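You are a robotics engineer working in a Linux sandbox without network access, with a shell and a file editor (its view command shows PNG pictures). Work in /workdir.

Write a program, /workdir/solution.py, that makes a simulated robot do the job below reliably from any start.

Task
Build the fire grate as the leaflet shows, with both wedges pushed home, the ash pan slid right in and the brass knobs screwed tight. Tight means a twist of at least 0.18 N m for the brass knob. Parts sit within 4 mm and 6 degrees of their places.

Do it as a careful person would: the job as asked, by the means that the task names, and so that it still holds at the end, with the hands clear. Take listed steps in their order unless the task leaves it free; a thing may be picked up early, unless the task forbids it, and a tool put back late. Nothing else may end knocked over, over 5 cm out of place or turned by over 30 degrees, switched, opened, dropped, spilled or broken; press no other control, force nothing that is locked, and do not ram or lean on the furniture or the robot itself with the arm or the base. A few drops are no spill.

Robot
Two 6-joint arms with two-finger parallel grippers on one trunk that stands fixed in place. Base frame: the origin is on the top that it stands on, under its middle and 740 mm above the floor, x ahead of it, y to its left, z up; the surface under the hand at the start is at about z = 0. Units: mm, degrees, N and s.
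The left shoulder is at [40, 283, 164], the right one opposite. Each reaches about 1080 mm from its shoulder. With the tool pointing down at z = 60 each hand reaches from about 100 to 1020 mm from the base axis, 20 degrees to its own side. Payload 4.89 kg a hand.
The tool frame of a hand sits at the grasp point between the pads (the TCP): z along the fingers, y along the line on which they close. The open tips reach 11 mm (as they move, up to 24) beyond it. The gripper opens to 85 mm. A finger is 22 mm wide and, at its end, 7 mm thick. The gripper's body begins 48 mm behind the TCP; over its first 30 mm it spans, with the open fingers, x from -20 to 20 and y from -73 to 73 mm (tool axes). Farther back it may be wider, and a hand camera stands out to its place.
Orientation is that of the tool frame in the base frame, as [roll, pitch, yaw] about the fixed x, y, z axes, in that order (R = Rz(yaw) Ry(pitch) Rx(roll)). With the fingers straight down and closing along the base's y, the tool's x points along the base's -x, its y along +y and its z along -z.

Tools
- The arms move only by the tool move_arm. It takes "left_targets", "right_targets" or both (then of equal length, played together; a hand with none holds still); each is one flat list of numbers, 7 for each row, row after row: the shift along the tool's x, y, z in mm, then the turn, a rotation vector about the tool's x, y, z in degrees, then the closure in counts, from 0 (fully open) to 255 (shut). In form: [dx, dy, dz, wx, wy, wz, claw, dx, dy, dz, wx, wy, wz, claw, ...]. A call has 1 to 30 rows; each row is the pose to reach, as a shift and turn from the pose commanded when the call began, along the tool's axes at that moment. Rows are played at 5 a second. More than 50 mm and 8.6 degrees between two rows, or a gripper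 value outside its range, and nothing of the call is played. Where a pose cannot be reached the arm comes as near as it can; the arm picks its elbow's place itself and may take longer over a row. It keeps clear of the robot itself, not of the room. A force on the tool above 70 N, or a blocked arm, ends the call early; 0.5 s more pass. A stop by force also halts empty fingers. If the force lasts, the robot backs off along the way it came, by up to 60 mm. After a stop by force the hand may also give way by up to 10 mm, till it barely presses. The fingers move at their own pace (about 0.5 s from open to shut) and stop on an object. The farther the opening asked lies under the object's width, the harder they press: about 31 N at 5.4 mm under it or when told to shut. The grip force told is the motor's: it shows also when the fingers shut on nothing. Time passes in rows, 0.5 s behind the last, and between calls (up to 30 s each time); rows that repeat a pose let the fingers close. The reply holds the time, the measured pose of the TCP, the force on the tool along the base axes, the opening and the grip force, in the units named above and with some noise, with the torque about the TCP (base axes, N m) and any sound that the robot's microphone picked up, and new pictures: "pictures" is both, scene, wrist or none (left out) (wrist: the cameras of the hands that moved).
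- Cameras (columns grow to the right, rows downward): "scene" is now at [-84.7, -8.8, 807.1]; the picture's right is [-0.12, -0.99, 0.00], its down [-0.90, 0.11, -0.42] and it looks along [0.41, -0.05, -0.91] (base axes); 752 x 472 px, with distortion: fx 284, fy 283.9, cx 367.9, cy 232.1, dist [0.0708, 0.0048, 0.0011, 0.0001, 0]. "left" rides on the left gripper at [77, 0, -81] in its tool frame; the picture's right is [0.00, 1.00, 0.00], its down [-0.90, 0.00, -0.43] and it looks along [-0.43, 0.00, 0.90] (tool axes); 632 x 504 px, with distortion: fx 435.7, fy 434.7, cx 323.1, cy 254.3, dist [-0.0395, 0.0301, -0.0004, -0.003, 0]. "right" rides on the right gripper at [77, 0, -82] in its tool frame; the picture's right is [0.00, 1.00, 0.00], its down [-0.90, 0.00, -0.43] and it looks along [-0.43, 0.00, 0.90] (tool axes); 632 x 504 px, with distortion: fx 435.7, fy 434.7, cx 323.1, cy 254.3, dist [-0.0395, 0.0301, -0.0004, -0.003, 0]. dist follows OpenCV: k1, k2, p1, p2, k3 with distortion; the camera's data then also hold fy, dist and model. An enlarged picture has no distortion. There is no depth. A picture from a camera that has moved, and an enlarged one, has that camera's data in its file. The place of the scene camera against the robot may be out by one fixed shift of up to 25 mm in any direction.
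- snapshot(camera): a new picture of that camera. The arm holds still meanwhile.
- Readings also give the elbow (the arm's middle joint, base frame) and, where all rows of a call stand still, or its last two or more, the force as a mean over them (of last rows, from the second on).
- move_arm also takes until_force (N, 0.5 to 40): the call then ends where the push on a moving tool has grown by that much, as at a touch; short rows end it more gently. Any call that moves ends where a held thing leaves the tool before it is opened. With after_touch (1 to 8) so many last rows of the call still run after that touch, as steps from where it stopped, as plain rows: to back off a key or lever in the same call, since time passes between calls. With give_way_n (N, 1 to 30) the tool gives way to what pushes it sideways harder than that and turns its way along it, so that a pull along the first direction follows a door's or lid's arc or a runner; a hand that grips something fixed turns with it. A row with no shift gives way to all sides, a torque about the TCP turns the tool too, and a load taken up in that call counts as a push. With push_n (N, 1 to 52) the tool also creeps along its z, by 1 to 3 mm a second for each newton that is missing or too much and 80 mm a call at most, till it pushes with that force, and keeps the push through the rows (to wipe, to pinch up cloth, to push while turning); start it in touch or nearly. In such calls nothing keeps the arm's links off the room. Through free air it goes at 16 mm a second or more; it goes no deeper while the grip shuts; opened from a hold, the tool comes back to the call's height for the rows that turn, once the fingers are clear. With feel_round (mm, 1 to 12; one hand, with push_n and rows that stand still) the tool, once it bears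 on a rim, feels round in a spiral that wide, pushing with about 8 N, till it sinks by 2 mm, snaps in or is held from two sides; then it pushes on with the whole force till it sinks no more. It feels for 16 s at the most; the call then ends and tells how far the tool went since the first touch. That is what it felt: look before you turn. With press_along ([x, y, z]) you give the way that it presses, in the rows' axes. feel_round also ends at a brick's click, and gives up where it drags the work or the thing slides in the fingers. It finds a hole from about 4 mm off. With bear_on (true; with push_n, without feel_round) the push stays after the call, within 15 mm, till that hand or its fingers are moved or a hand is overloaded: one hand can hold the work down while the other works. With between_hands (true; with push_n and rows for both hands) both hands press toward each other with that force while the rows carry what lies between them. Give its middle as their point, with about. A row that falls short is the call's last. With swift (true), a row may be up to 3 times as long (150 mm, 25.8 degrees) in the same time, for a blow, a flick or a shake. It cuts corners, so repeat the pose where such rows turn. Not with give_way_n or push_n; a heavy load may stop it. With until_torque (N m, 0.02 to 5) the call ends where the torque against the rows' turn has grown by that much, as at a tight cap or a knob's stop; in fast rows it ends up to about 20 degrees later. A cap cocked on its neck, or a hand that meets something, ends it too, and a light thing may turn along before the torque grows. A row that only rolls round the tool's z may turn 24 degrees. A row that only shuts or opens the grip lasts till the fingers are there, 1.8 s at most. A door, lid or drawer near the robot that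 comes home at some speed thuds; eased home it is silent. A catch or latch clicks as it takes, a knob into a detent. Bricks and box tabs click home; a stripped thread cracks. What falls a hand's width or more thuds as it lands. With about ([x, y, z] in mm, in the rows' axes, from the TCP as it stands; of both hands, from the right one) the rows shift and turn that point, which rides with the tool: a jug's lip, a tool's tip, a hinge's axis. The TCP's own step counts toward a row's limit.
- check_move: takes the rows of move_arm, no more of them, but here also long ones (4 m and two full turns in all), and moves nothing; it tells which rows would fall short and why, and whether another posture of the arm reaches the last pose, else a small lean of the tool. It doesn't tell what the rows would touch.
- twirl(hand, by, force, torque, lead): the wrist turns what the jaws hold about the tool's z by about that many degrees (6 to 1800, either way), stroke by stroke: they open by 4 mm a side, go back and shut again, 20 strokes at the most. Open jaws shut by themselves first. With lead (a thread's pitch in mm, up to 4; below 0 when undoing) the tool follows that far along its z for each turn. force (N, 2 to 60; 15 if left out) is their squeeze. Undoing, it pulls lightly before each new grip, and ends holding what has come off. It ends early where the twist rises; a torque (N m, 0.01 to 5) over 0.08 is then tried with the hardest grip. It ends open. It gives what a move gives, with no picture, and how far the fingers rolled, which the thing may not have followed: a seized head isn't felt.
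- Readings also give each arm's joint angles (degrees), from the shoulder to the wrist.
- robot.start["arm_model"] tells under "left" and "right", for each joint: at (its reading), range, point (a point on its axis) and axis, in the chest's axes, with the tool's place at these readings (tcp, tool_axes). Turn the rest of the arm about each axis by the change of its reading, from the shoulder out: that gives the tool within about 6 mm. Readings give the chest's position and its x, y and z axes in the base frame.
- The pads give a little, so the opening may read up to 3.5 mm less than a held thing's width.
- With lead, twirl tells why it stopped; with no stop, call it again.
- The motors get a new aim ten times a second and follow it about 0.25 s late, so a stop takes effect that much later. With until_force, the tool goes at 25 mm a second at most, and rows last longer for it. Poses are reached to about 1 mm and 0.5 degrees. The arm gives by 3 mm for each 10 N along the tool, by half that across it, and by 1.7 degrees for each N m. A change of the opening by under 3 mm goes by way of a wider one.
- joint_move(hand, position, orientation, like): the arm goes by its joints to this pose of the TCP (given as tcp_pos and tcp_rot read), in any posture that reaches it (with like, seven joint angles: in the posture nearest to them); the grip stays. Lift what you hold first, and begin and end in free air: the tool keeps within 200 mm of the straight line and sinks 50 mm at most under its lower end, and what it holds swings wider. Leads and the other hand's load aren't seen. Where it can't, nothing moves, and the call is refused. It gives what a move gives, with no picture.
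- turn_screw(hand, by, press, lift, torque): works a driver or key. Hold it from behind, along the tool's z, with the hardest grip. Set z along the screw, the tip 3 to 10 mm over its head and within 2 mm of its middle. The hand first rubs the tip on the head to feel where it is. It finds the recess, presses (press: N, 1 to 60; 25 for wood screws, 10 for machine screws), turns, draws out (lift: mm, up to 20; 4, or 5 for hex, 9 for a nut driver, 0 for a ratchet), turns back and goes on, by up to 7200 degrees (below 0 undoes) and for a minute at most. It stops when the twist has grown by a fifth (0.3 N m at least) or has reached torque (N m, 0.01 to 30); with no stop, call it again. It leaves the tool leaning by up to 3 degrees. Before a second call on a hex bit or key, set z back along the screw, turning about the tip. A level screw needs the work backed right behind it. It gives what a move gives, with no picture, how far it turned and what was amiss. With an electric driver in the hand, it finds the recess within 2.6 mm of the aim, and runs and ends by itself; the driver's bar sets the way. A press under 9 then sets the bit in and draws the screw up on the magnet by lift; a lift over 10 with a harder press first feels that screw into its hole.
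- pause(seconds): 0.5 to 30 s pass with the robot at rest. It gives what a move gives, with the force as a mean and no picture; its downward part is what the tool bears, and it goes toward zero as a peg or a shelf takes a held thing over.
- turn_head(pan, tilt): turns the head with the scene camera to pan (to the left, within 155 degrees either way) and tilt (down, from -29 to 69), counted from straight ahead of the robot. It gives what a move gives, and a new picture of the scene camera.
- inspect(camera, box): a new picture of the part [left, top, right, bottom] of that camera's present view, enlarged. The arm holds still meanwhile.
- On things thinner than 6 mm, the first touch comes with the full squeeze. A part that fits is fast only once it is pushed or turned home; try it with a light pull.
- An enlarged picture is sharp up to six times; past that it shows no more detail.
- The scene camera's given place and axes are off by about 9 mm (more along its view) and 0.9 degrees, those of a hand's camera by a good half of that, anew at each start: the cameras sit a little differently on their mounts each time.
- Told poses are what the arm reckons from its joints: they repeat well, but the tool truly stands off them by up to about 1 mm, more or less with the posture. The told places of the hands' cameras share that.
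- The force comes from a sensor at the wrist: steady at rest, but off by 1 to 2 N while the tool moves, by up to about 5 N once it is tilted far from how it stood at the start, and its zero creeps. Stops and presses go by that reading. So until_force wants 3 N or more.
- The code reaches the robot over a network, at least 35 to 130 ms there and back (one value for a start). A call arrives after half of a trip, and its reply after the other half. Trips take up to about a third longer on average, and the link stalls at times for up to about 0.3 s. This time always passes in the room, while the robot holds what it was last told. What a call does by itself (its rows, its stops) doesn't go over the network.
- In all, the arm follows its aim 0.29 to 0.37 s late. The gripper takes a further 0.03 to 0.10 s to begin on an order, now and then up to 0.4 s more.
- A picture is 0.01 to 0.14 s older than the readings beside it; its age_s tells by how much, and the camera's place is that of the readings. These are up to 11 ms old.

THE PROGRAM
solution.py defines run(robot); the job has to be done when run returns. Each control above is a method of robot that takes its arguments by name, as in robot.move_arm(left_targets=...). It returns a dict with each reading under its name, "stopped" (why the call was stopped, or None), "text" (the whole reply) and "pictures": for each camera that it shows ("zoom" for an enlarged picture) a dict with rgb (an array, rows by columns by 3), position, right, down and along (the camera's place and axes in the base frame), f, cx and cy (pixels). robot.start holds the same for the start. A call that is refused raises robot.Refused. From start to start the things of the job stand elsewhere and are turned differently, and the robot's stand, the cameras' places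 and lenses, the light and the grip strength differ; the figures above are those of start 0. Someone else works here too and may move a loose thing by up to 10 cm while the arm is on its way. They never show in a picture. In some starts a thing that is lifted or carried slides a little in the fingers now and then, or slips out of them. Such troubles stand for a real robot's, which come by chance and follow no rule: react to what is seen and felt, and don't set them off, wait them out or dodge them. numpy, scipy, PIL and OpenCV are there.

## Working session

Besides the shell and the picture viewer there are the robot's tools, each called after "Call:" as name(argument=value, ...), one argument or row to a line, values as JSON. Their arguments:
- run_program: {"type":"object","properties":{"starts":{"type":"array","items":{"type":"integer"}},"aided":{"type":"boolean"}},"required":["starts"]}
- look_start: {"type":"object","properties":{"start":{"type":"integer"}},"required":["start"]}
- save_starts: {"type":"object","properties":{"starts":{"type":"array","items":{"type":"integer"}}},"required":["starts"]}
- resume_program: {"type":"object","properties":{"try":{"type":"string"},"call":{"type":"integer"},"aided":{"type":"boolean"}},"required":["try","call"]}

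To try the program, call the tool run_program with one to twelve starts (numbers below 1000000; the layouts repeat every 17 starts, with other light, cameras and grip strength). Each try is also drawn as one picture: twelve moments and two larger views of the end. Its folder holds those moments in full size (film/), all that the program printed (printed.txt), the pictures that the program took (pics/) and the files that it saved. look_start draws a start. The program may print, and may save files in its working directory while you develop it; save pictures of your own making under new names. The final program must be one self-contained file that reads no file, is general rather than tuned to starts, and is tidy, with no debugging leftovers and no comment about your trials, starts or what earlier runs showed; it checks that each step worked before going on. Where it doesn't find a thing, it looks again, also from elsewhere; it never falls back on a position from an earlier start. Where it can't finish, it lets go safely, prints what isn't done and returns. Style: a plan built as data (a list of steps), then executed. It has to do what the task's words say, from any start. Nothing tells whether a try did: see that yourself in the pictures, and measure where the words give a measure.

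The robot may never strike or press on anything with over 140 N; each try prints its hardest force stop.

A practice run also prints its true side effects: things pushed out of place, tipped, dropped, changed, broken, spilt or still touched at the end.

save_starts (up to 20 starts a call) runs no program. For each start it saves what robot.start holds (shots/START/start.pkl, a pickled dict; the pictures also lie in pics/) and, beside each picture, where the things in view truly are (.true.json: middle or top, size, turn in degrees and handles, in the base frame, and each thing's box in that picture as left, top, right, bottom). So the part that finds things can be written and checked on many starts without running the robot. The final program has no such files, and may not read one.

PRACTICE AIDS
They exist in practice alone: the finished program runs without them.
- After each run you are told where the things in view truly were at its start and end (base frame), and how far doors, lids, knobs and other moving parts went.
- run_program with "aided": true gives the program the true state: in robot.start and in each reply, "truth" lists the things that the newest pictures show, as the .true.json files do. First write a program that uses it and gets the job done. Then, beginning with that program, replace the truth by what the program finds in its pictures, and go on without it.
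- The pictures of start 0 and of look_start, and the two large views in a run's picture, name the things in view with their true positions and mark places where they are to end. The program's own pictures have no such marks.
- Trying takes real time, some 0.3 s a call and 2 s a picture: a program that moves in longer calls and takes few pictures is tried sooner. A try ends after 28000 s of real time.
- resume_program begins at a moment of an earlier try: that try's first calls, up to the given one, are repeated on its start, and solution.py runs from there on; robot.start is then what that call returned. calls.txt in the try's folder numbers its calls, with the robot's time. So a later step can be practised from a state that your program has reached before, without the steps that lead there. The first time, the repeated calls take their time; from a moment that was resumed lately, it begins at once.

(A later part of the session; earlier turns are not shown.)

Call:
run_program(
  starts=[143,144,145,146,147,148,149,150,153,154],
  aided=true,
)

```text
start 143: the program ran to its end; ended at 194 s after 84 calls; force stops 0; side effects: grate back is still touched; picture: runs/040_start143/film.png
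truly, at the start (base frame, mm): grate frame middle [407.0, -47.0, 44.0], turned -96.0 degrees; grate bar middle [233.0, 395.0, 20.0], turned -179.0 degrees; grate bar middle [136.0, 44.0, 20.0], turned -123.0 degrees; grate bar middle [249.0, 331.0, 20.0], turned -20.0 degrees; grate bar middle [113.0, 215.0, 20.0], turned -146.0 degrees; grate bar middle [399.0, 470.0, 20.0], turned 17.0 degrees; grate bar middle [314.0, 150.0, 20.0], turned 0.0 degrees; grate bar middle [285.0, 122.0, 20.0], turned 0.0 degrees; flat keeper middle [310.0, -371.0, 4.0], turned -90.0 degrees; bright wedge middle [384.0, -237.0, 9.0], turned -32.0 degrees; front post middle [445.0, -406.0, 69.0], turned -90.0 degrees; bright wedge middle [438.0, -306.0, 9.0], turned -120.0 degrees; front post middle [445.0, -464.0, 69.0], turned -90.0 degrees; plain rail middle [247.0, -417.0, 6.0], turned -86.0 degrees; twisted rail middle [147.0, -228.0, 6.0], turned 74.0 degrees; arched fireback middle [515.0, -360.0, 54.0], turned -90.0 degrees
truly, at the end (base frame, mm): grate frame middle [407.0, -47.0, 44.0], turned -96.0 degrees; grate bar middle [233.0, 395.0, 20.0], turned -179.0 degrees; grate bar middle [136.0, 44.0, 20.0], turned -123.0 degrees; grate bar middle [249.0, 331.0, 20.0], turned -20.0 degrees; grate bar middle [113.0, 215.0, 20.0], turned -146.0 degrees; grate bar middle [399.0, 470.0, 20.0], turned 17.0 degrees; grate bar middle [314.0, 150.0, 20.0], turned 0.0 degrees; grate bar middle [285.0, 122.0, 20.0], turned 0.0 degrees; flat keeper middle [310.0, -371.0, 4.0], turned -90.0 degrees; bright wedge middle [384.0, -237.0, 9.0], turned -32.0 degrees; front post middle [445.0, -406.0, 69.0], turned -90.0 degrees; bright wedge middle [438.0, -306.0, 9.0], turned -120.0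 degrees; front post middle [445.0, -464.0, 69.0], turned -90.0 degrees; plain rail middle [247.0, -417.0, 6.0], turned -86.0 degrees; twisted rail middle [147.0, -228.0, 6.0], turned 74.0 degrees; arched fireback middle [571.0, -349.0, 24.0], turned -93.0 degrees

start 144: the program ran to its end; ended at 188 s after 83 calls; force stops 1, the hardest at 70 N; side effects: grate back is still touched; picture: runs/040_start144/film.png
truly, at the start (base frame, mm): grate frame middle [380.0, 52.0, 44.0], turned -84.0 degrees; grate bar middle [165.0, 548.0, 20.0], turned 154.0 degrees; grate bar middle [430.0, 532.0, 20.0], turned 177.0 degrees; grate bar middle [263.0, 273.0, 20.0], turned -13.0 degrees; grate bar middle [331.0, 381.0, 20.0], turned -7.0 degrees; grate bar middle [336.0, 449.0, 20.0], turned -3.0 degrees; grate bar middle [123.0, 167.0, 20.0], turned 47.0 degrees; grate bar middle [285.0, 222.0, 20.0], turned 0.0 degrees; flat keeper middle [299.0, -280.0, 4.0], turned -85.0 degrees; bright wedge middle [392.0, -158.0, 9.0], turned -65.0 degrees; front post middle [445.0, -306.0, 69.0], turned -90.0 degrees; bright wedge middle [380.0, -265.0, 9.0], turned 96.0 degrees; front post middle [445.0, -364.0, 69.0], turned -90.0 degrees; plain rail middle [158.0, -397.0, 6.0], turned -91.0 degrees; twisted rail middle [176.0, -83.0, 6.0], turned 104.0 degrees; arched fireback middle [515.0, -260.0, 54.0], turned -90.0 degrees
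truly, at the end (base frame, mm): grate frame middle [380.0, 52.0, 44.0], turned -84.0 degrees; grate bar middle [165.0, 548.0, 20.0], turned 154.0 degrees; grate bar middle [430.0, 532.0, 20.0], turned 177.0 degrees; grate bar middle [263.0, 273.0, 20.0], turned -13.0 degrees; grate bar middle [331.0, 381.0, 20.0], turned -7.0 degrees; grate bar middle [336.0, 449.0, 20.0], turned -3.0 degrees; grate bar middle [123.0, 167.0, 20.0], turned 47.0 degrees; grate bar middle [285.0, 222.0, 20.0], turned 0.0 degrees; flat keeper middle [299.0, -280.0, 4.0], turned -85.0 degrees; bright wedge middle [392.0, -158.0, 9.0], turned -65.0 degrees; front post middle [445.0, -306.0, 69.0], turned -90.0 degrees; bright wedge middle [380.0, -265.0, 9.0], turned 96.0 degrees; front post middle [445.0, -364.0, 69.0], turned -90.0 degrees; plain rail middle [158.0, -397.0, 6.0], turned -91.0 degrees; twisted rail middle [176.0, -83.0, 6.0], turned 104.0 degrees; arched fireback middle [556.0, -209.0, 20.0], turned -88.0 degrees

start 145: the program ran to its end; ended at 196 s after 83 calls; force stops 0; side effects: grate back is still touched; picture: runs/040_start145/film.png
truly, at the start (base frame, mm): grate frame middle [378.0, 42.0, 44.0], turned -90.0 degrees; grate bar middle [308.0, 417.0, 20.0], turned 56.0 degrees; grate bar middle [159.0, 244.0, 20.0], turned -83.0 degrees; grate bar middle [415.0, 373.0, 20.0], turned -110.0 degrees; grate bar middle [274.0, 319.0, 20.0], turned -3.0 degrees; grate bar middle [310.0, 255.0, 20.0], turned 4.0 degrees; grate bar middle [311.0, 212.0, 20.0], turned 8.0 degrees; flat keeper middle [303.0, -282.0, 4.0], turned -92.0 degrees; bright wedge middle [358.0, -211.0, 9.0], turned 86.0 degrees; front post middle [445.0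, -306.0, 69.0], turned -90.0 degrees; bright wedge middle [373.0, -333.0, 9.0], turned 3.0 degrees; front post middle [445.0, -364.0, 69.0], turned -90.0 degrees; plain rail middle [101.0, -183.0, 6.0], turned 63.0 degrees; twisted rail middle [234.0, -96.0, 6.0], turned 94.0 degrees; arched fireback middle [515.0, -260.0, 54.0], turned -90.0 degrees; ash pan middle [592.0, 437.0, 14.0], turned 55.0 degrees
truly, at the end (base frame, mm): grate frame middle [378.0, 42.0, 44.0], turned -90.0 degrees; grate bar middle [308.0, 417.0, 20.0], turned 56.0 degrees; grate bar middle [159.0, 244.0, 20.0], turned -83.0 degrees; grate bar middle [415.0, 373.0, 20.0], turned -110.0 degrees; grate bar middle [274.0, 319.0, 20.0], turned -3.0 degrees; grate bar middle [310.0, 255.0, 20.0], turned 4.0 degrees; grate bar middle [311.0, 212.0, 20.0], turned 8.0 degrees; flat keeper middle [303.0, -282.0, 4.0], turned -92.0 degrees; bright wedge middle [358.0, -211.0, 9.0], turned 86.0 degrees; front post middle [445.0, -306.0, 69.0], turned -90.0 degrees; bright wedge middle [373.0, -333.0, 9.0], turned 3.0 degrees; front post middle [445.0, -364.0, 69.0], turned -90.0 degrees; plain rail middle [101.0, -183.0, 6.0], turned 63.0 degrees; twisted rail middle [234.0, -96.0, 6.0], turned 94.0 degrees; arched fireback middle [562.0, -222.0, 20.0], turned -85.0 degrees; ash pan middle [592.0, 437.0, 14.0], turned 55.0 degrees

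start 146: the program ran to its end; ended at 551 s after 222 calls; force stops 0; side effects: none; picture: runs/040_start146/film.png
truly, at the start (base frame, mm): grate frame middle [400.0, 72.0, 44.0], turned -91.0 degrees; grate bar middle [311.0, 527.0, 20.0], turned 135.0 degrees; grate bar middle [292.0, 419.0, 20.0], turned -11.0 degrees; grate bar middle [492.0, 233.0, 20.0], turned 179.0 degrees; grate bar middle [237.0, 245.0, 20.0], turned -97.0 degrees; grate bar middle [425.0, 389.0, 20.0], turned 88.0 degrees; grate bar middle [138.0, 16.0, 20.0], turned 167.0 degrees; grate bar middle [114.0, 252.0, 20.0], turned 54.0 degrees; flat keeper middle [390.0, -375.0, 4.0], turned 86.0 degrees; bright wedge middle [467.0, -178.0, 9.0], turned -125.0 degrees; front post middle [445.0, -306.0, 69.0], turned -90.0 degrees; bright wedge middle [218.0, -265.0, 9.0], turned 96.0 degrees; front post middle [445.0, -364.0, 69.0], turned -90.0 degrees; plain rail middle [295.0, -270.0, 6.0], turned -91.0 degrees; twisted rail middle [153.0, -169.0, 6.0], turned -78.0 degrees; arched fireback middle [515.0, -260.0, 54.0], turned -90.0 degrees
truly, at the end (base frame, mm): grate frame middle [400.0, 72.0, 44.0], turned -91.0 degrees; grate bar middle [311.0, 527.0, 20.0], turned 135.0 degrees; grate bar middle [492.0, 233.0, 20.0], turned 179.0 degrees; grate bar middle [237.0, 245.0, 20.0], turned -97.0 degrees; grate bar middle [138.0, 16.0, 20.0], turned 167.0 degrees; grate bar middle [114.0, 252.0, 20.0], turned 54.0 degrees; flat keeper middle [390.0, -375.0, 4.0], turned 86.0 degrees; bright wedge middle [467.0, -178.0, 9.0], turned -125.0 degrees; front post middle [445.0, -306.0, 69.0], turned -88.0 degrees; bright wedge middle [218.0, -265.0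, 9.0], turned 96.0 degrees; front post middle [445.0, -364.0, 69.0], turned -90.0 degrees; plain rail middle [295.0, -270.0, 6.0], turned -91.0 degrees; twisted rail middle [153.0, -169.0, 6.0], turned -78.0 degrees; arched fireback middle [502.0, -249.0, 33.0], turned -32.0 degrees; ash pan middle [587.0, 406.0, 14.0], turned -179.0 degrees; brass knob middle [371.0, -114.0, 17.0], turned -84.0 degrees

start 147: the program ran to its end; ended at 186 s after 83 calls; force stops 0; side effects: grate back is still touched; picture: runs/040_start147/film.png
truly, at the start (base frame, mm): grate frame middle [370.0, -50.0, 44.0], turned -90.0 degrees; grate bar middle [298.0, 253.0, 20.0], turned 175.0 degrees; grate bar middle [380.0, 478.0, 20.0], turned 20.0 degrees; grate bar middle [301.0, 293.0, 20.0], turned 1.0 degrees; grate bar middle [144.0, 41.0, 20.0], turned -60.0 degrees; grate bar middle [287.0, 158.0, 20.0], turned 0.0 degrees; grate bar middle [228.0, 366.0, 20.0], turned 23.0 degrees; grate bar middle [225.0, 43.0, 20.0], turned -96.0 degrees; flat keeper middle [306.0, -374.0, 4.0], turned -89.0 degrees; bright wedge middle [389.0, -219.0, 9.0], turned -156.0 degrees; front post middle [445.0, -406.0, 69.0], turned -90.0 degrees; bright wedge middle [390.0, -379.0, 9.0], turned -95.0 degrees; front post middle [445.0, -464.0, 69.0], turned -90.0 degrees; plain rail middle [260.0, -370.0, 6.0], turned -90.0 degrees; twisted rail middle [178.0, -389.0, 6.0], turned -103.0 degrees; arched fireback middle [515.0, -360.0, 54.0], turned -90.0 degrees
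truly, at the end (base frame, mm): grate frame middle [370.0, -50.0, 44.0], turned -90.0 degrees; grate bar middle [298.0, 253.0, 20.0], turned 175.0 degrees; grate bar middle [380.0, 478.0, 20.0], turned 20.0 degrees; grate bar middle [301.0, 293.0, 20.0], turned 1.0 degrees; grate bar middle [144.0, 41.0, 20.0], turned -60.0 degrees; grate bar middle [287.0, 158.0, 20.0], turned 0.0 degrees; grate bar middle [228.0, 366.0, 20.0], turned 23.0 degrees; grate bar middle [225.0, 43.0, 20.0], turned -96.0 degrees; flat keeper middle [306.0, -374.0, 4.0], turned -89.0 degrees; bright wedge middle [389.0, -219.0, 9.0], turned -156.0 degrees; front post middle [445.0, -406.0, 69.0], turned -90.0 degrees; bright wedge middle [390.0, -379.0, 9.0], turned -95.0 degrees; front post middle [445.0, -464.0, 69.0], turned -90.0 degrees; plain rail middle [260.0, -370.0, 6.0], turned -90.0 degrees; twisted rail middle [178.0, -389.0, 6.0], turned -103.0 degrees; arched fireback middle [564.0, -343.0, 23.0], turned -91.0 degrees

start 148: the program ran to its end; ended at 190 s after 83 calls; force stops 0; side effects: grate back is still touched; picture: runs/040_start148/film.png
truly, at the start (base frame, mm): grate frame middle [367.0, 32.0, 44.0], turned -89.0 degrees; grate bar middle [313.0, 434.0, 20.0], turned -178.0 degrees; grate bar middle [307.0, 400.0, 20.0], turned 1.0 degrees; grate bar middle [190.0, 132.0, 20.0], turned 82.0 degrees; grate bar middle [186.0, 322.0, 20.0], turned 94.0 degrees; grate bar middle [302.0, 353.0, 20.0], turned 10.0 degrees; grate bar middle [316.0, 274.0, 20.0], turned 22.0 degrees; flat keeper middle [307.0, -273.0, 4.0], turned -88.0 degrees; bright wedge middle [373.0, -179.0, 9.0], turned 136.0 degrees; front post middle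 [445.0, -306.0, 69.0], turned -90.0 degrees; bright wedge middle [395.0, -273.0, 9.0], turned -87.0 degrees; front post middle [445.0, -364.0, 69.0], turned -90.0 degrees; plain rail middle [254.0, -273.0, 6.0], turned -90.0 degrees; twisted rail middle [132.0, -179.0, 6.0], turned -65.0 degrees; arched fireback middle [515.0, -260.0, 54.0], turned -90.0 degrees; ash pan middle [547.0, 353.0, 14.0], turned 34.0 degrees
truly, at the end (base frame, mm): grate frame middle [367.0, 32.0, 44.0], turned -89.0 degrees; grate bar middle [313.0, 434.0, 20.0], turned -178.0 degrees; grate bar middle [235.0, 543.0, 20.0], turned -160.0 degrees; grate bar middle [307.0, 400.0, 20.0], turned 1.0 degrees; grate bar middle [190.0, 132.0, 20.0], turned 82.0 degrees; grate bar middle [186.0, 322.0, 20.0], turned 94.0 degrees; grate bar middle [302.0, 353.0, 20.0], turned 10.0 degrees; grate bar middle [316.0, 274.0, 20.0], turned 22.0 degrees; flat keeper middle [307.0, -273.0, 4.0], turned -88.0 degrees; bright wedge middle [373.0, -179.0, 9.0], turned 136.0 degrees; front post middle [445.0, -306.0, 69.0], turned -90.0 degrees; bright wedge middle [395.0, -273.0, 9.0], turned -87.0 degrees; front post middle [445.0, -364.0, 69.0], turned -90.0 degrees; plain rail middle [254.0, -273.0, 6.0], turned -90.0 degrees; twisted rail middle [132.0, -179.0, 6.0], turned -65.0 degrees; arched fireback middle [572.0, -259.0, 22.0], turned -95.0 degrees

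start 149: the program ran to its end; ended at 518 s after 211 calls; force stops 0; side effects: none; picture: runs/040_start149/film.png
truly, at the start (base frame, mm): grate frame middle [334.0, 83.0, 44.0], turned 89.0 degrees; grate bar middle [157.0, 180.0, 20.0], turned -122.0 degrees; grate bar middle [282.0, 408.0, 20.0], turned -6.0 degrees; grate bar middle [332.0, 508.0, 20.0], turned -51.0 degrees; grate bar middle [286.0, 342.0, 20.0], turned -1.0 degrees; grate bar middle [265.0, 291.0, 20.0], turned -4.0 degrees; grate bar middle [509.0, 147.0, 20.0], turned -103.0 degrees; grate bar middle [129.0, -6.0, 20.0], turned 91.0 degrees; flat keeper middle [307.0, -265.0, 4.0], turned -89.0 degrees; bright wedge middle [380.0, -150.0, 9.0], turned -107.0 degrees; front post middle [445.0, -306.0, 69.0], turned -90.0 degrees; bright wedge middle [386.0, -313.0, 9.0], turned -104.0 degrees; front post middle [445.0, -364.0, 69.0], turned -90.0 degrees; plain rail middle [257.0, -262.0, 6.0], turned -88.0 degrees; twisted rail middle [135.0, -222.0, 6.0], turned 119.0 degrees; arched fireback middle [515.0, -260.0, 54.0], turned -90.0 degrees
truly, at the end (base frame, mm): grate frame middle [334.0, 83.0, 44.0], turned 89.0 degrees; grate bar middle [157.0, 180.0, 20.0], turned -122.0 degrees; grate bar middle [282.0, 408.0, 20.0], turned -6.0 degrees; grate bar middle [332.0, 508.0, 20.0], turned -51.0 degrees; grate bar middle [286.0, 342.0, 20.0], turned -1.0 degrees; grate bar middle [265.0, 291.0, 20.0], turned -4.0 degrees; grate bar middle [509.0, 147.0, 20.0], turned -103.0 degrees; grate bar middle [129.0, -6.0, 20.0], turned 91.0 degrees; flat keeper middle [307.0, -265.0, 4.0], turned -89.0 degrees; bright wedge middle [380.0, -150.0, 9.0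], turned -107.0 degrees; front post middle [445.0, -306.0, 69.0], turned -90.0 degrees; bright wedge middle [386.0, -313.0, 9.0], turned -104.0 degrees; front post middle [445.0, -364.0, 69.0], turned -90.0 degrees; plain rail middle [257.0, -262.0, 6.0], turned -88.0 degrees; twisted rail middle [135.0, -222.0, 6.0], turned 119.0 degrees; arched fireback middle [441.0, -191.0, 21.0], turned -112.0 degrees

start 150: the program ran to its end; ended at 182 s after 83 calls; force stops 0; side effects: none; picture: runs/040_start150/film.png
truly, at the start (base frame, mm): grate frame middle [418.0, 50.0, 44.0], turned -87.0 degrees; grate bar middle [303.0, 547.0, 20.0], turned -166.0 degrees; grate bar middle [359.0, 469.0, 20.0], turned 21.0 degrees; grate bar middle [271.0, 326.0, 20.0], turned 86.0 degrees; grate bar middle [364.0, 292.0, 20.0], turned 84.0 degrees; grate bar middle [208.0, 283.0, 20.0], turned -104.0 degrees; grate bar middle [127.0, 203.0, 20.0], turned 71.0 degrees; grate bar middle [173.0, 36.0, 20.0], turned 152.0 degrees; flat keeper middle [459.0, -447.0, 4.0], turned 179.0 degrees; bright wedge middle [434.0, -188.0, 9.0], turned -2.0 degrees; front post middle [445.0, -306.0, 69.0], turned -90.0 degrees; bright wedge middle [371.0, -298.0, 9.0], turned -89.0 degrees; front post middle [445.0, -364.0, 69.0], turned -90.0 degrees; plain rail middle [253.0, -283.0, 6.0], turned -90.0 degrees; twisted rail middle [153.0, -167.0, 6.0], turned 93.0 degrees; arched fireback middle [515.0, -260.0, 54.0], turned -90.0 degrees
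truly, at the end (base frame, mm): grate frame middle [418.0, 50.0, 44.0], turned -87.0 degrees; grate bar middle [303.0, 547.0, 20.0], turned -166.0 degrees; grate bar middle [359.0, 469.0, 20.0], turned 21.0 degrees; grate bar middle [271.0, 326.0, 20.0], turned 86.0 degrees; grate bar middle [364.0, 292.0, 20.0], turned 84.0 degrees; grate bar middle [208.0, 283.0, 20.0], turned -104.0 degrees; grate bar middle [127.0, 203.0, 20.0], turned 71.0 degrees; grate bar middle [173.0, 36.0, 20.0], turned 152.0 degrees; flat keeper middle [459.0, -447.0, 4.0], turned 179.0 degrees; bright wedge middle [434.0, -188.0, 9.0], turned -2.0 degrees; front post middle [445.0, -306.0, 69.0], turned -90.0 degrees; bright wedge middle [371.0, -298.0, 9.0], turned -89.0 degrees; front post middle [445.0, -364.0, 69.0], turned -90.0 degrees; plain rail middle [253.0, -283.0, 6.0], turned -90.0 degrees; twisted rail middle [153.0, -167.0, 6.0], turned 93.0 degrees; arched fireback middle [579.0, -236.0, 3.0], turned -91.0 degrees

start 153: the program ran to its end; ended at 186 s after 83 calls; force stops 0; side effects: grate back is still touched; picture: runs/040_start153/film.png
truly, at the start (base frame, mm): grate frame middle [371.0, 14.0, 44.0], turned 89.0 degrees; grate bar middle [270.0, 440.0, 20.0], turned -8.0 degrees; grate bar middle [49.0, 177.0, 20.0], turned -97.0 degrees; grate bar middle [418.0, 313.0, 20.0], turned 84.0 degrees; grate bar middle [233.0, 321.0, 20.0], turned 7.0 degrees; grate bar middle [252.0, 275.0, 20.0], turned 5.0 degrees; grate bar middle [294.0, 207.0, 20.0], turned 2.0 degrees; grate bar middle [285.0, 172.0, 20.0], turned 0.0 degrees; flat keeper middle [318.0, -391.0, 4.0], turned 99.0 degrees; bright wedge middle [486.0, -166.0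, 9.0], turned -20.0 degrees; front post middle [445.0, -356.0, 69.0], turned -90.0 degrees; bright wedge middle [389.0, -322.0, 9.0], turned -78.0 degrees; front post middle [445.0, -414.0, 69.0], turned -90.0 degrees; plain rail middle [173.0, -18.0, 6.0], turned -91.0 degrees; twisted rail middle [132.0, -250.0, 6.0], turned 14.0 degrees; arched fireback middle [515.0, -310.0, 54.0], turned -90.0 degrees
truly, at the end (base frame, mm): grate frame middle [371.0, 14.0, 44.0], turned 89.0 degrees; grate bar middle [270.0, 440.0, 20.0], turned -8.0 degrees; grate bar middle [49.0, 177.0, 20.0], turned -97.0 degrees; grate bar middle [418.0, 313.0, 20.0], turned 84.0 degrees; grate bar middle [233.0, 321.0, 20.0], turned 7.0 degrees; grate bar middle [252.0, 275.0, 20.0], turned 5.0 degrees; grate bar middle [294.0, 207.0, 20.0], turned 2.0 degrees; grate bar middle [285.0, 172.0, 20.0], turned 0.0 degrees; flat keeper middle [318.0, -391.0, 4.0], turned 99.0 degrees; bright wedge middle [486.0, -166.0, 9.0], turned -20.0 degrees; front post middle [445.0, -356.0, 69.0], turned -90.0 degrees; bright wedge middle [389.0, -322.0, 9.0], turned -78.0 degrees; front post middle [445.0, -414.0, 69.0], turned -90.0 degrees; plain rail middle [173.0, -18.0, 6.0], turned -91.0 degrees; twisted rail middle [132.0, -250.0, 6.0], turned 14.0 degrees; arched fireback middle [570.0, -304.0, 26.0], turned -95.0 degrees

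start 154: the program ran to its end; ended at 180 s after 79 calls; force stops 0; side effects: none; picture: runs/040_start154/film.png
truly, at the start (base frame, mm): grate frame middle [354.0, 19.0, 44.0], turned -101.0 degrees; grate bar middle [251.0, 471.0, 20.0], turned 163.0 degrees; grate bar middle [261.0, 396.0, 20.0], turned -7.0 degrees; grate bar middle [232.0, 329.0, 20.0], turned 3.0 degrees; grate bar middle [134.0, 288.0, 20.0], turned -3.0 degrees; grate bar middle [200.0, 252.0, 20.0], turned -3.0 degrees; grate bar middle [154.0, 204.0, 20.0], turned -3.0 degrees; grate bar middle [146.0, 30.0, 20.0], turned 124.0 degrees; flat keeper middle [265.0, -320.0, 4.0], turned -90.0 degrees; bright wedge middle [317.0, -221.0, 9.0], turned 125.0 degrees; front post middle [395.0, -356.0, 69.0], turned -90.0 degrees; bright wedge middle [336.0, -316.0, 9.0], turned 124.0 degrees; front post middle [395.0, -414.0, 69.0], turned -90.0 degrees; plain rail middle [205.0, -315.0, 6.0], turned 92.0 degrees; twisted rail middle [105.0, -226.0, 6.0], turned -107.0 degrees; arched fireback middle [465.0, -310.0, 54.0], turned -90.0 degrees
truly, at the end (base frame, mm): grate frame middle [354.0, 19.0, 44.0], turned -101.0 degrees; grate bar middle [251.0, 471.0, 20.0], turned 163.0 degrees; grate bar middle [261.0, 396.0, 20.0], turned -7.0 degrees; grate bar middle [232.0, 329.0, 20.0], turned 3.0 degrees; grate bar middle [134.0, 288.0, 20.0], turned -3.0 degrees; grate bar middle [200.0, 252.0, 20.0], turned -3.0 degrees; grate bar middle [154.0, 204.0, 20.0], turned -3.0 degrees; grate bar middle [146.0, 30.0, 20.0], turned 124.0 degrees; flat keeper middle [265.0, -320.0, 4.0], turned -90.0 degrees; bright wedge middle [317.0, -221.0, 9.0], turned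 125.0 degrees; front post middle [395.0, -356.0, 69.0], turned -90.0 degrees; bright wedge middle [336.0, -316.0, 9.0], turned 124.0 degrees; front post middle [395.0, -414.0, 69.0], turned -90.0 degrees; plain rail middle [205.0, -315.0, 6.0], turned 92.0 degrees; twisted rail middle [105.0, -226.0, 6.0], turned -107.0 degrees; arched fireback middle [463.0, -257.0, 54.0], turned -90.0 degrees
```

```bash
cd /workdir && cp old/solution_final4.py solution.py; for r in runs/040_*; do echo "== $r"; sed -n '/DEV drop/,$p' $r/printed.txt | grep -v '^ *$' | grep -v "leaflet\|^CK\|undone\|thud" | cut -c1-130 | sed 's/the commanded pose.*//' | head -18; done; python3 - <<'E'
import glob,os,cv2,numpy as np
ims=[]
for r in sorted(glob.glob('/workdir/runs/040_*')):
    F=sorted(glob.glob(r+'/pics/*_zoom.png'),key=lambda f:int(os.path.basename(f).split('_')[0])); f=F[8] if len(F)>8 else F[-1]
    im=cv2.resize(cv2.imread(f),(400,260)); im=(255*(im/255.)**.7).astype(np.uint8); cv2.putText(im,r[-3:]+' '+os.path.basename(f)[:-4],(5,22),0,.7,(0,0,255),2); ims.append(im)
cv2.imwrite('/workdir/v/a.png',np.vstack([np.hstack(ims[:5]),np.hstack(ims[5:])]))
E
```

```text
== runs/040_start143
DEV drop at [ 512.1 -334.4  140. ] [-0.8 25.  -0. ]
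   found fireback 2.42 [ 558.8 -349.1   18.6] [-0.   0.9 -0.4]
LIES [ 558.8 -349.1   19.7] long [ 0.  1. -0.] arch [ 0.9 -0.  -0.4]
   move fireback [ 517. -348.   38.] right at [-93.   12.1  39.7] z [ 0. -1. -0.] open 85 cost 3.8
     look 81 0.94 [-0.4 -0.1 -0.1  0.  -0.   0. ]
     down 83 [-0.3  0.3 -0.4  0.   0.1  0.1] F [1.1 0.6 0.3] M [-8. 15.  5.] w 85.1
Traceback (most recent call last):
  File "solution.py", line 2479, in run
    if 'experiment' in globals(): experiment(job)
                                  ~~~~~~~~~~^^^^^
  File "solution.py", line 2496, in experiment
    arm = move.arm; job.take(move._replace(lift=[Z]))
                    ~~~~~~~~^^^^^^^^^^^^^^^^^^^^^^^^^
  File "solution.py", line 1850, in take
    self.grip(move)
    ~~~~~~~~~^^^^^^
  File "solution.py", line 1839, in grip
    raise Trouble(f"the fingers closed to {arm.opening:.1f} mm on the {part.kind}")
== runs/040_start144
DEV drop at [ 512.4 -208.4  177.6] [-5.9 51.  -0. ]
   found fireback 2.5 [ 555.6 -208.2   19.9] [ 0.   0.9 -0.4]
LIES [ 555.6 -208.2   21. ] long [-0.  1.  0.] arch [ 0.9  0.  -0.4]
   move fireback [ 514. -210.   41.] right at [-84.2  13.8  39.7] z [ 0. -1. -0.] open 85 cost 6.4
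     look 80 0.95 [-0.9  0.   0.  -0.  -0.2  0.1]
     down 82 [-0.4 -0.4  0.3  0.3 -0.2 -0.2] F [-0.7  0.5  0.2] M [ -6. -11.   5.] w 85.1
      [83] stopped in row 1 (right hand): the force on the tool passed its limit at 70 N (the readings are from after the stop); t
Traceback (most recent call last):
  File "solution.py", line 2479, in run
    if 'experiment' in globals(): experiment(job)
                                  ~~~~~~~~~~^^^^^
  File "solution.py", line 2496, in experiment
    arm = move.arm; job.take(move._replace(lift=[Z]))
                    ~~~~~~~~^^^^^^^^^^^^^^^^^^^^^^^^^
  File "solution.py", line 1850, in take
    self.grip(move)
    ~~~~~~~~~^^^^^^
  File "solution.py", line 1839, in grip
== runs/040_start145
DEV drop at [ 512.3 -225.3  138.2] [-4.6 35.1 -0. ]
   found fireback 2.41 [ 558.3 -225.    17.9] [-0.  -0.9 -0.4]
LIES [ 558.3 -225.    19.4] long [ 0. -1. -0.] arch [ 0.9  0.  -0.4]
   move fireback [ 516. -226.   37.] right at [ 93.  -13.7  39.7] z [ 0.  1. -0.] open 85 cost 6.1
     look 80 0.95 [-0.1 -0.4  0.9  0.   0.1  0. ]
     down 82 [ 0.1  0.1 -0.1  0.  -0.2 -0. ] F [ 1.4  1.3 -0.9] M [-18.  21.   6.] w 85.2
Traceback (most recent call last):
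  File "solution.py", line 2479, in run
    if 'experiment' in globals(): experiment(job)
                                  ~~~~~~~~~~^^^^^
  File "solution.py", line 2496, in experiment
    arm = move.arm; job.take(move._replace(lift=[Z]))
                    ~~~~~~~~^^^^^^^^^^^^^^^^^^^^^^^^^
  File "solution.py", line 1850, in take
    self.grip(move)
    ~~~~~~~~~^^^^^^
  File "solution.py", line 1839, in grip
    raise Trouble(f"the fingers closed to {arm.opening:.1f} mm on the {part.kind}")
== runs/040_start146
DEV drop at [ 516.8 -237.7  150.7] [-1.1 22.  -0. ]
   doubt wedge [ 467. -179.    9.] 0.18 1.1
   found fireback 2.38 [ 486.  -235.2   27.2] [-0.1 -1.  -0.2]
   not found wedge
   not found wedge
   not found wedge
   not found wedge
   not found wedge
   not found wedge
   not found wedge
   not found wedge
LIES [ 486.  -235.2   27.2] long [-0.4  0.9 -0.1] arch [-0.9 -0.4 -0.2]
   move fireback [ 527. -217.   36.] left at [93.  -4.9 39.7] z [ 0.  1. -0.] open 85 cost 1.7
     look 212 0.96 [ 0.3 -0.3  1.2  0.   0.4  0.1]
     down 214 [ 0.7 -0.   0.1  0.1  0.2  0.2] F [-0.1 -0.6  0. ] M [ 6. -2.  4.] w 85.2
     lifted 216 F [-0.1  0.   0.4] M [4. 1. 2.] w 79.5
     grip 218 [0.96, 0.91] [-0.5 -0.3 -0.7 -0.4  0.3 -0.6]
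     pivot 219 15 F [-0.2 -1.9 -2.1] M [ 11.  17. -12.] w 79.2
== runs/040_start147
DEV drop at [ 511.3 -357.9  171.4] [-0.3  1.7 -0. ]
   found fireback 2.43 [ 558.9 -344.5   19. ] [ 0.   0.9 -0.4]
LIES [ 558.9 -344.5   20.4] long [-0.  1.  0.] arch [ 0.9  0.  -0.4]
   move fireback [ 517. -346.   39.] right at [-93.   14.3  39.7] z [ 0. -1. -0.] open 85 cost 7.4
     look 80 0.89 [ 1.3 -0.3 -0.6 -0.  -0.1  0. ]
     down 82 [ 0.5  0.1  0.4 -0.2  0.1 -0.1] F [ 0.5 -0.5 -0.2] M [ 8. 10. -3.] w 85.2
Traceback (most recent call last):
  File "solution.py", line 2479, in run
    if 'experiment' in globals(): experiment(job)
                                  ~~~~~~~~~~^^^^^
  File "solution.py", line 2496, in experiment
    arm = move.arm; job.take(move._replace(lift=[Z]))
                    ~~~~~~~~^^^^^^^^^^^^^^^^^^^^^^^^^
  File "solution.py", line 1850, in take
    self.grip(move)
    ~~~~~~~~~^^^^^^
  File "solution.py", line 1839, in grip
    raise Trouble(f"the fingers closed to {arm.opening:.1f} mm on the {part.kind}")
== runs/040_start148
DEV drop at [ 516.3 -259.4  162.8] [-0.1  0.6 -0. ]
   found fireback 2.47 [ 568.3 -260.9   18. ] [-0.  -0.9 -0.4]
LIES [ 568.3 -260.9   18.9] long [ 0. -1. -0.] arch [ 0.9  0.  -0.4]
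   move fireback [ 526. -262.   36.] right at [ 93.  -14.1  39.7] z [ 0.  1. -0.] open 85 cost 6.8
     look 80 0.96 [-1.   0.2 -0.5 -0.  -0.2 -0.1]
     down 82 [ 0.4  0.5 -0.   0.1  0.   0.2] F [ 0.3 -0.4 -0.1] M [ 8.  3. -5.] w 85.2
Traceback (most recent call last):
  File "solution.py", line 2479, in run
    if 'experiment' in globals(): experiment(job)
                                  ~~~~~~~~~~^^^^^
  File "solution.py", line 2496, in experiment
    arm = move.arm; job.take(move._replace(lift=[Z]))
                    ~~~~~~~~^^^^^^^^^^^^^^^^^^^^^^^^^
  File "solution.py", line 1850, in take
    self.grip(move)
    ~~~~~~~~~^^^^^^
  File "solution.py", line 1839, in grip
    raise Trouble(f"the fingers closed to {arm.opening:.1f} mm on the {part.kind}")
== runs/040_start149
DEV drop at [ 443.3 -176.7  171.5] [-67.3  83.   -0. ]
   doubt knob [440. -92.  17.] 0.26 1.3
   doubt knob [ 459. -176.   17.] 0.15 0.4
   found fireback 2.44 [ 440.6 -190.4   20.5] [-0.  -0.9  0.4]
   found knob 2.99 [422.8 -80.1  12.3] [ 0.7 -0.7  0.3]
   not found knob
   not found knob
   not found knob
   not found knob
   not found knob
   not found knob
   not found knob
   not found knob
LIES [ 440.6 -190.4   21.2] long [-0.4 -0.9 -0. ] arch [ 0.8 -0.3  0.4]
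MOVE None
== runs/040_start150
DEV drop at [ 519.6 -231.5  176.8] [ 0.  30.4 -0. ]
   found fireback 2.47 [ 564.5 -236.6   17.3] [ 0.   0.9 -0.4]
LIES [ 564.5 -236.6   18.1] long [-0.  1.  0.] arch [ 0.9  0.  -0.4]
   move fireback [ 522. -238.   35.] right at [-93.   14.1  39.7] z [ 0. -1. -0.] open 85 cost 6.8
     look 80 0.88 [-0.1  0.2  0.6 -0.  -0.1  0. ]
     down 82 [-0.3 -0.5  0.3  0.2  0.3 -0.1] F [0.  0.9 0. ] M [-13.   3.   7.] w 85.2
Traceback (most recent call last):
  File "solution.py", line 2479, in run
    if 'experiment' in globals(): experiment(job)
                                  ~~~~~~~~~~^^^^^
  File "solution.py", line 2496, in experiment
    arm = move.arm; job.take(move._replace(lift=[Z]))
                    ~~~~~~~~^^^^^^^^^^^^^^^^^^^^^^^^^
  File "solution.py", line 1850, in take
    self.grip(move)
    ~~~~~~~~~^^^^^^
  File "solution.py", line 1839, in grip
    raise Trouble(f"the fingers closed to {arm.opening:.1f} mm on the {part.kind}")
== runs/040_start153
DEV drop at [ 513.4 -296.6  170.6] [-8.7 11.7 -0. ]
   found fireback 2.52 [ 557.  -302.8   18.6] [ 0.   0.9 -0.4]
LIES [ 557.  -302.8   20.1] long [-0.  1.  0.] arch [ 0.9  0.  -0.4]
   move fireback [ 515. -304.   39.] right at [-93.   13.9  39.7] z [ 0. -1. -0.] open 85 cost 6.5
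     look 80 0.94 [ 0.4  0.1  0.3 -0.  -0.1  0. ]
     down 82 [ 0.3 -0.2 -0.   0.1 -0.2 -0.3] F [ 0.1 -1.7  0.6] M [ 26.  -1. -11.] w 85.3
Traceback (most recent call last):
  File "solution.py", line 2479, in run
    if 'experiment' in globals(): experiment(job)
                                  ~~~~~~~~~~^^^^^
  File "solution.py", line 2496, in experiment
    arm = move.arm; job.take(move._replace(lift=[Z]))
                    ~~~~~~~~^^^^^^^^^^^^^^^^^^^^^^^^^
  File "solution.py", line 1850, in take
    self.grip(move)
    ~~~~~~~~~^^^^^^
  File "solution.py", line 1839, in grip
    raise Trouble(f"the fingers closed to {arm.opening:.1f} mm on the {part.kind}")
== runs/040_start154
DEV drop at [ 464.3 -257.9  152.8] [-2.4 52.8 -0. ]
   found fireback 2.24 [ 463.9 -257.9   52.8] [-0. -0.  1.]
LIES [ 463.9 -257.9   52.8] long [ 0.  1. -0.] arch [-0.  0.  1.]
MOVE [[ 0.   0. ]
 [ 0.   0. ]
 [-1.  78.6]]
```

View /workdir/v/a.png

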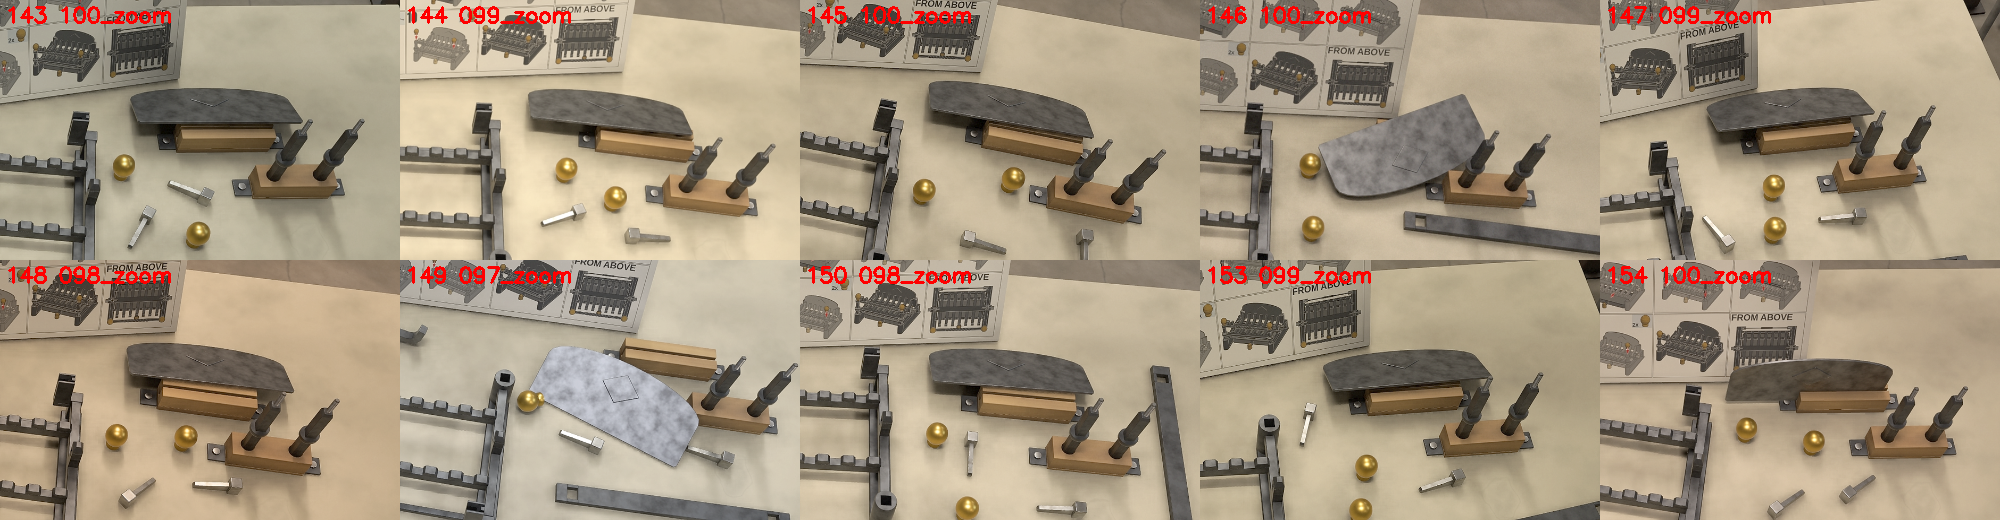

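```bash
cd /workdir && grep -h "^Trouble\|solution.Trouble\|: the fingers" runs/040_*/printed.txt | cut -c1-100; grep -A14 "lifted 216" runs/040_start146/printed.txt | cut -c1-120; python3 - <<'E'
import glob,os,cv2,numpy as np
ims=[]
for s in (143,144,147,153):
    im=cv2.imread(f'/workdir/runs/040_start{s}/film.png')[600:,710:1210]; ims.append((255*(im/255.)**.6).astype(np.uint8))
cv2.imwrite('/workdir/v/a.png',np.hstack(ims))
E
```

```text
<run_path>.Trouble: the fingers closed to 5.1 mm on the fireback
<run_path>.Trouble: the fingers closed to 0.0 mm on the fireback
<run_path>.Trouble: the fingers closed to 0.0 mm on the fireback
<run_path>.Trouble: the fingers closed to 0.0 mm on the fireback
<run_path>.Trouble: the fingers closed to 0.0 mm on the fireback
<run_path>.Trouble: the fingers closed to 0.0 mm on the fireback
<run_path>.Trouble: the fingers closed to 0.0 mm on the fireback
     lifted 216 F [-0.1  0.   0.4] M [4. 1. 2.] w 79.5
     grip 218 [0.96, 0.91] [-0.5 -0.3 -0.7 -0.4  0.3 -0.6]
     pivot 219 15 F [-0.2 -1.9 -2.1] M [ 11.  17. -12.] w 79.2
     pivot 220 30 F [ 0.2 -1.5 -3.1] M [ 3.  9. -7.] w 78.9
     pivot 221 45 F [ 0.2 -0.1 -2.3] M [1. 3. 5.] w 74.4
      [222] stopped in row 3 (left hand): the held thing left the tool; the commanded pose is now the measured one
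Traceback (most recent call last):
  File "solution.py", line 2479, in run
    if 'experiment' in globals(): experiment(job)
                                  ~~~~~~~~~~^^^^^
  File "solution.py", line 2500, in experiment
    job.follow(arm, [pose(v * (0.6, 0.6, 1)) @ T0 for v in q], pace=0.2); job.say(arm, 'pivot', a)
    ~~~~~~~~~~^^^^^^^^^^^^^^^^^^^^^^^^^^^^^^^^^^^^^^^^^^^^^^^^^^^^^^^^^^
  File "solution.py", line 1214, in follow
    raise Trouble(f"the {arm.hand} arm ended {distance:.0f} mm short ({stopped or 'no stop was told'})")
```

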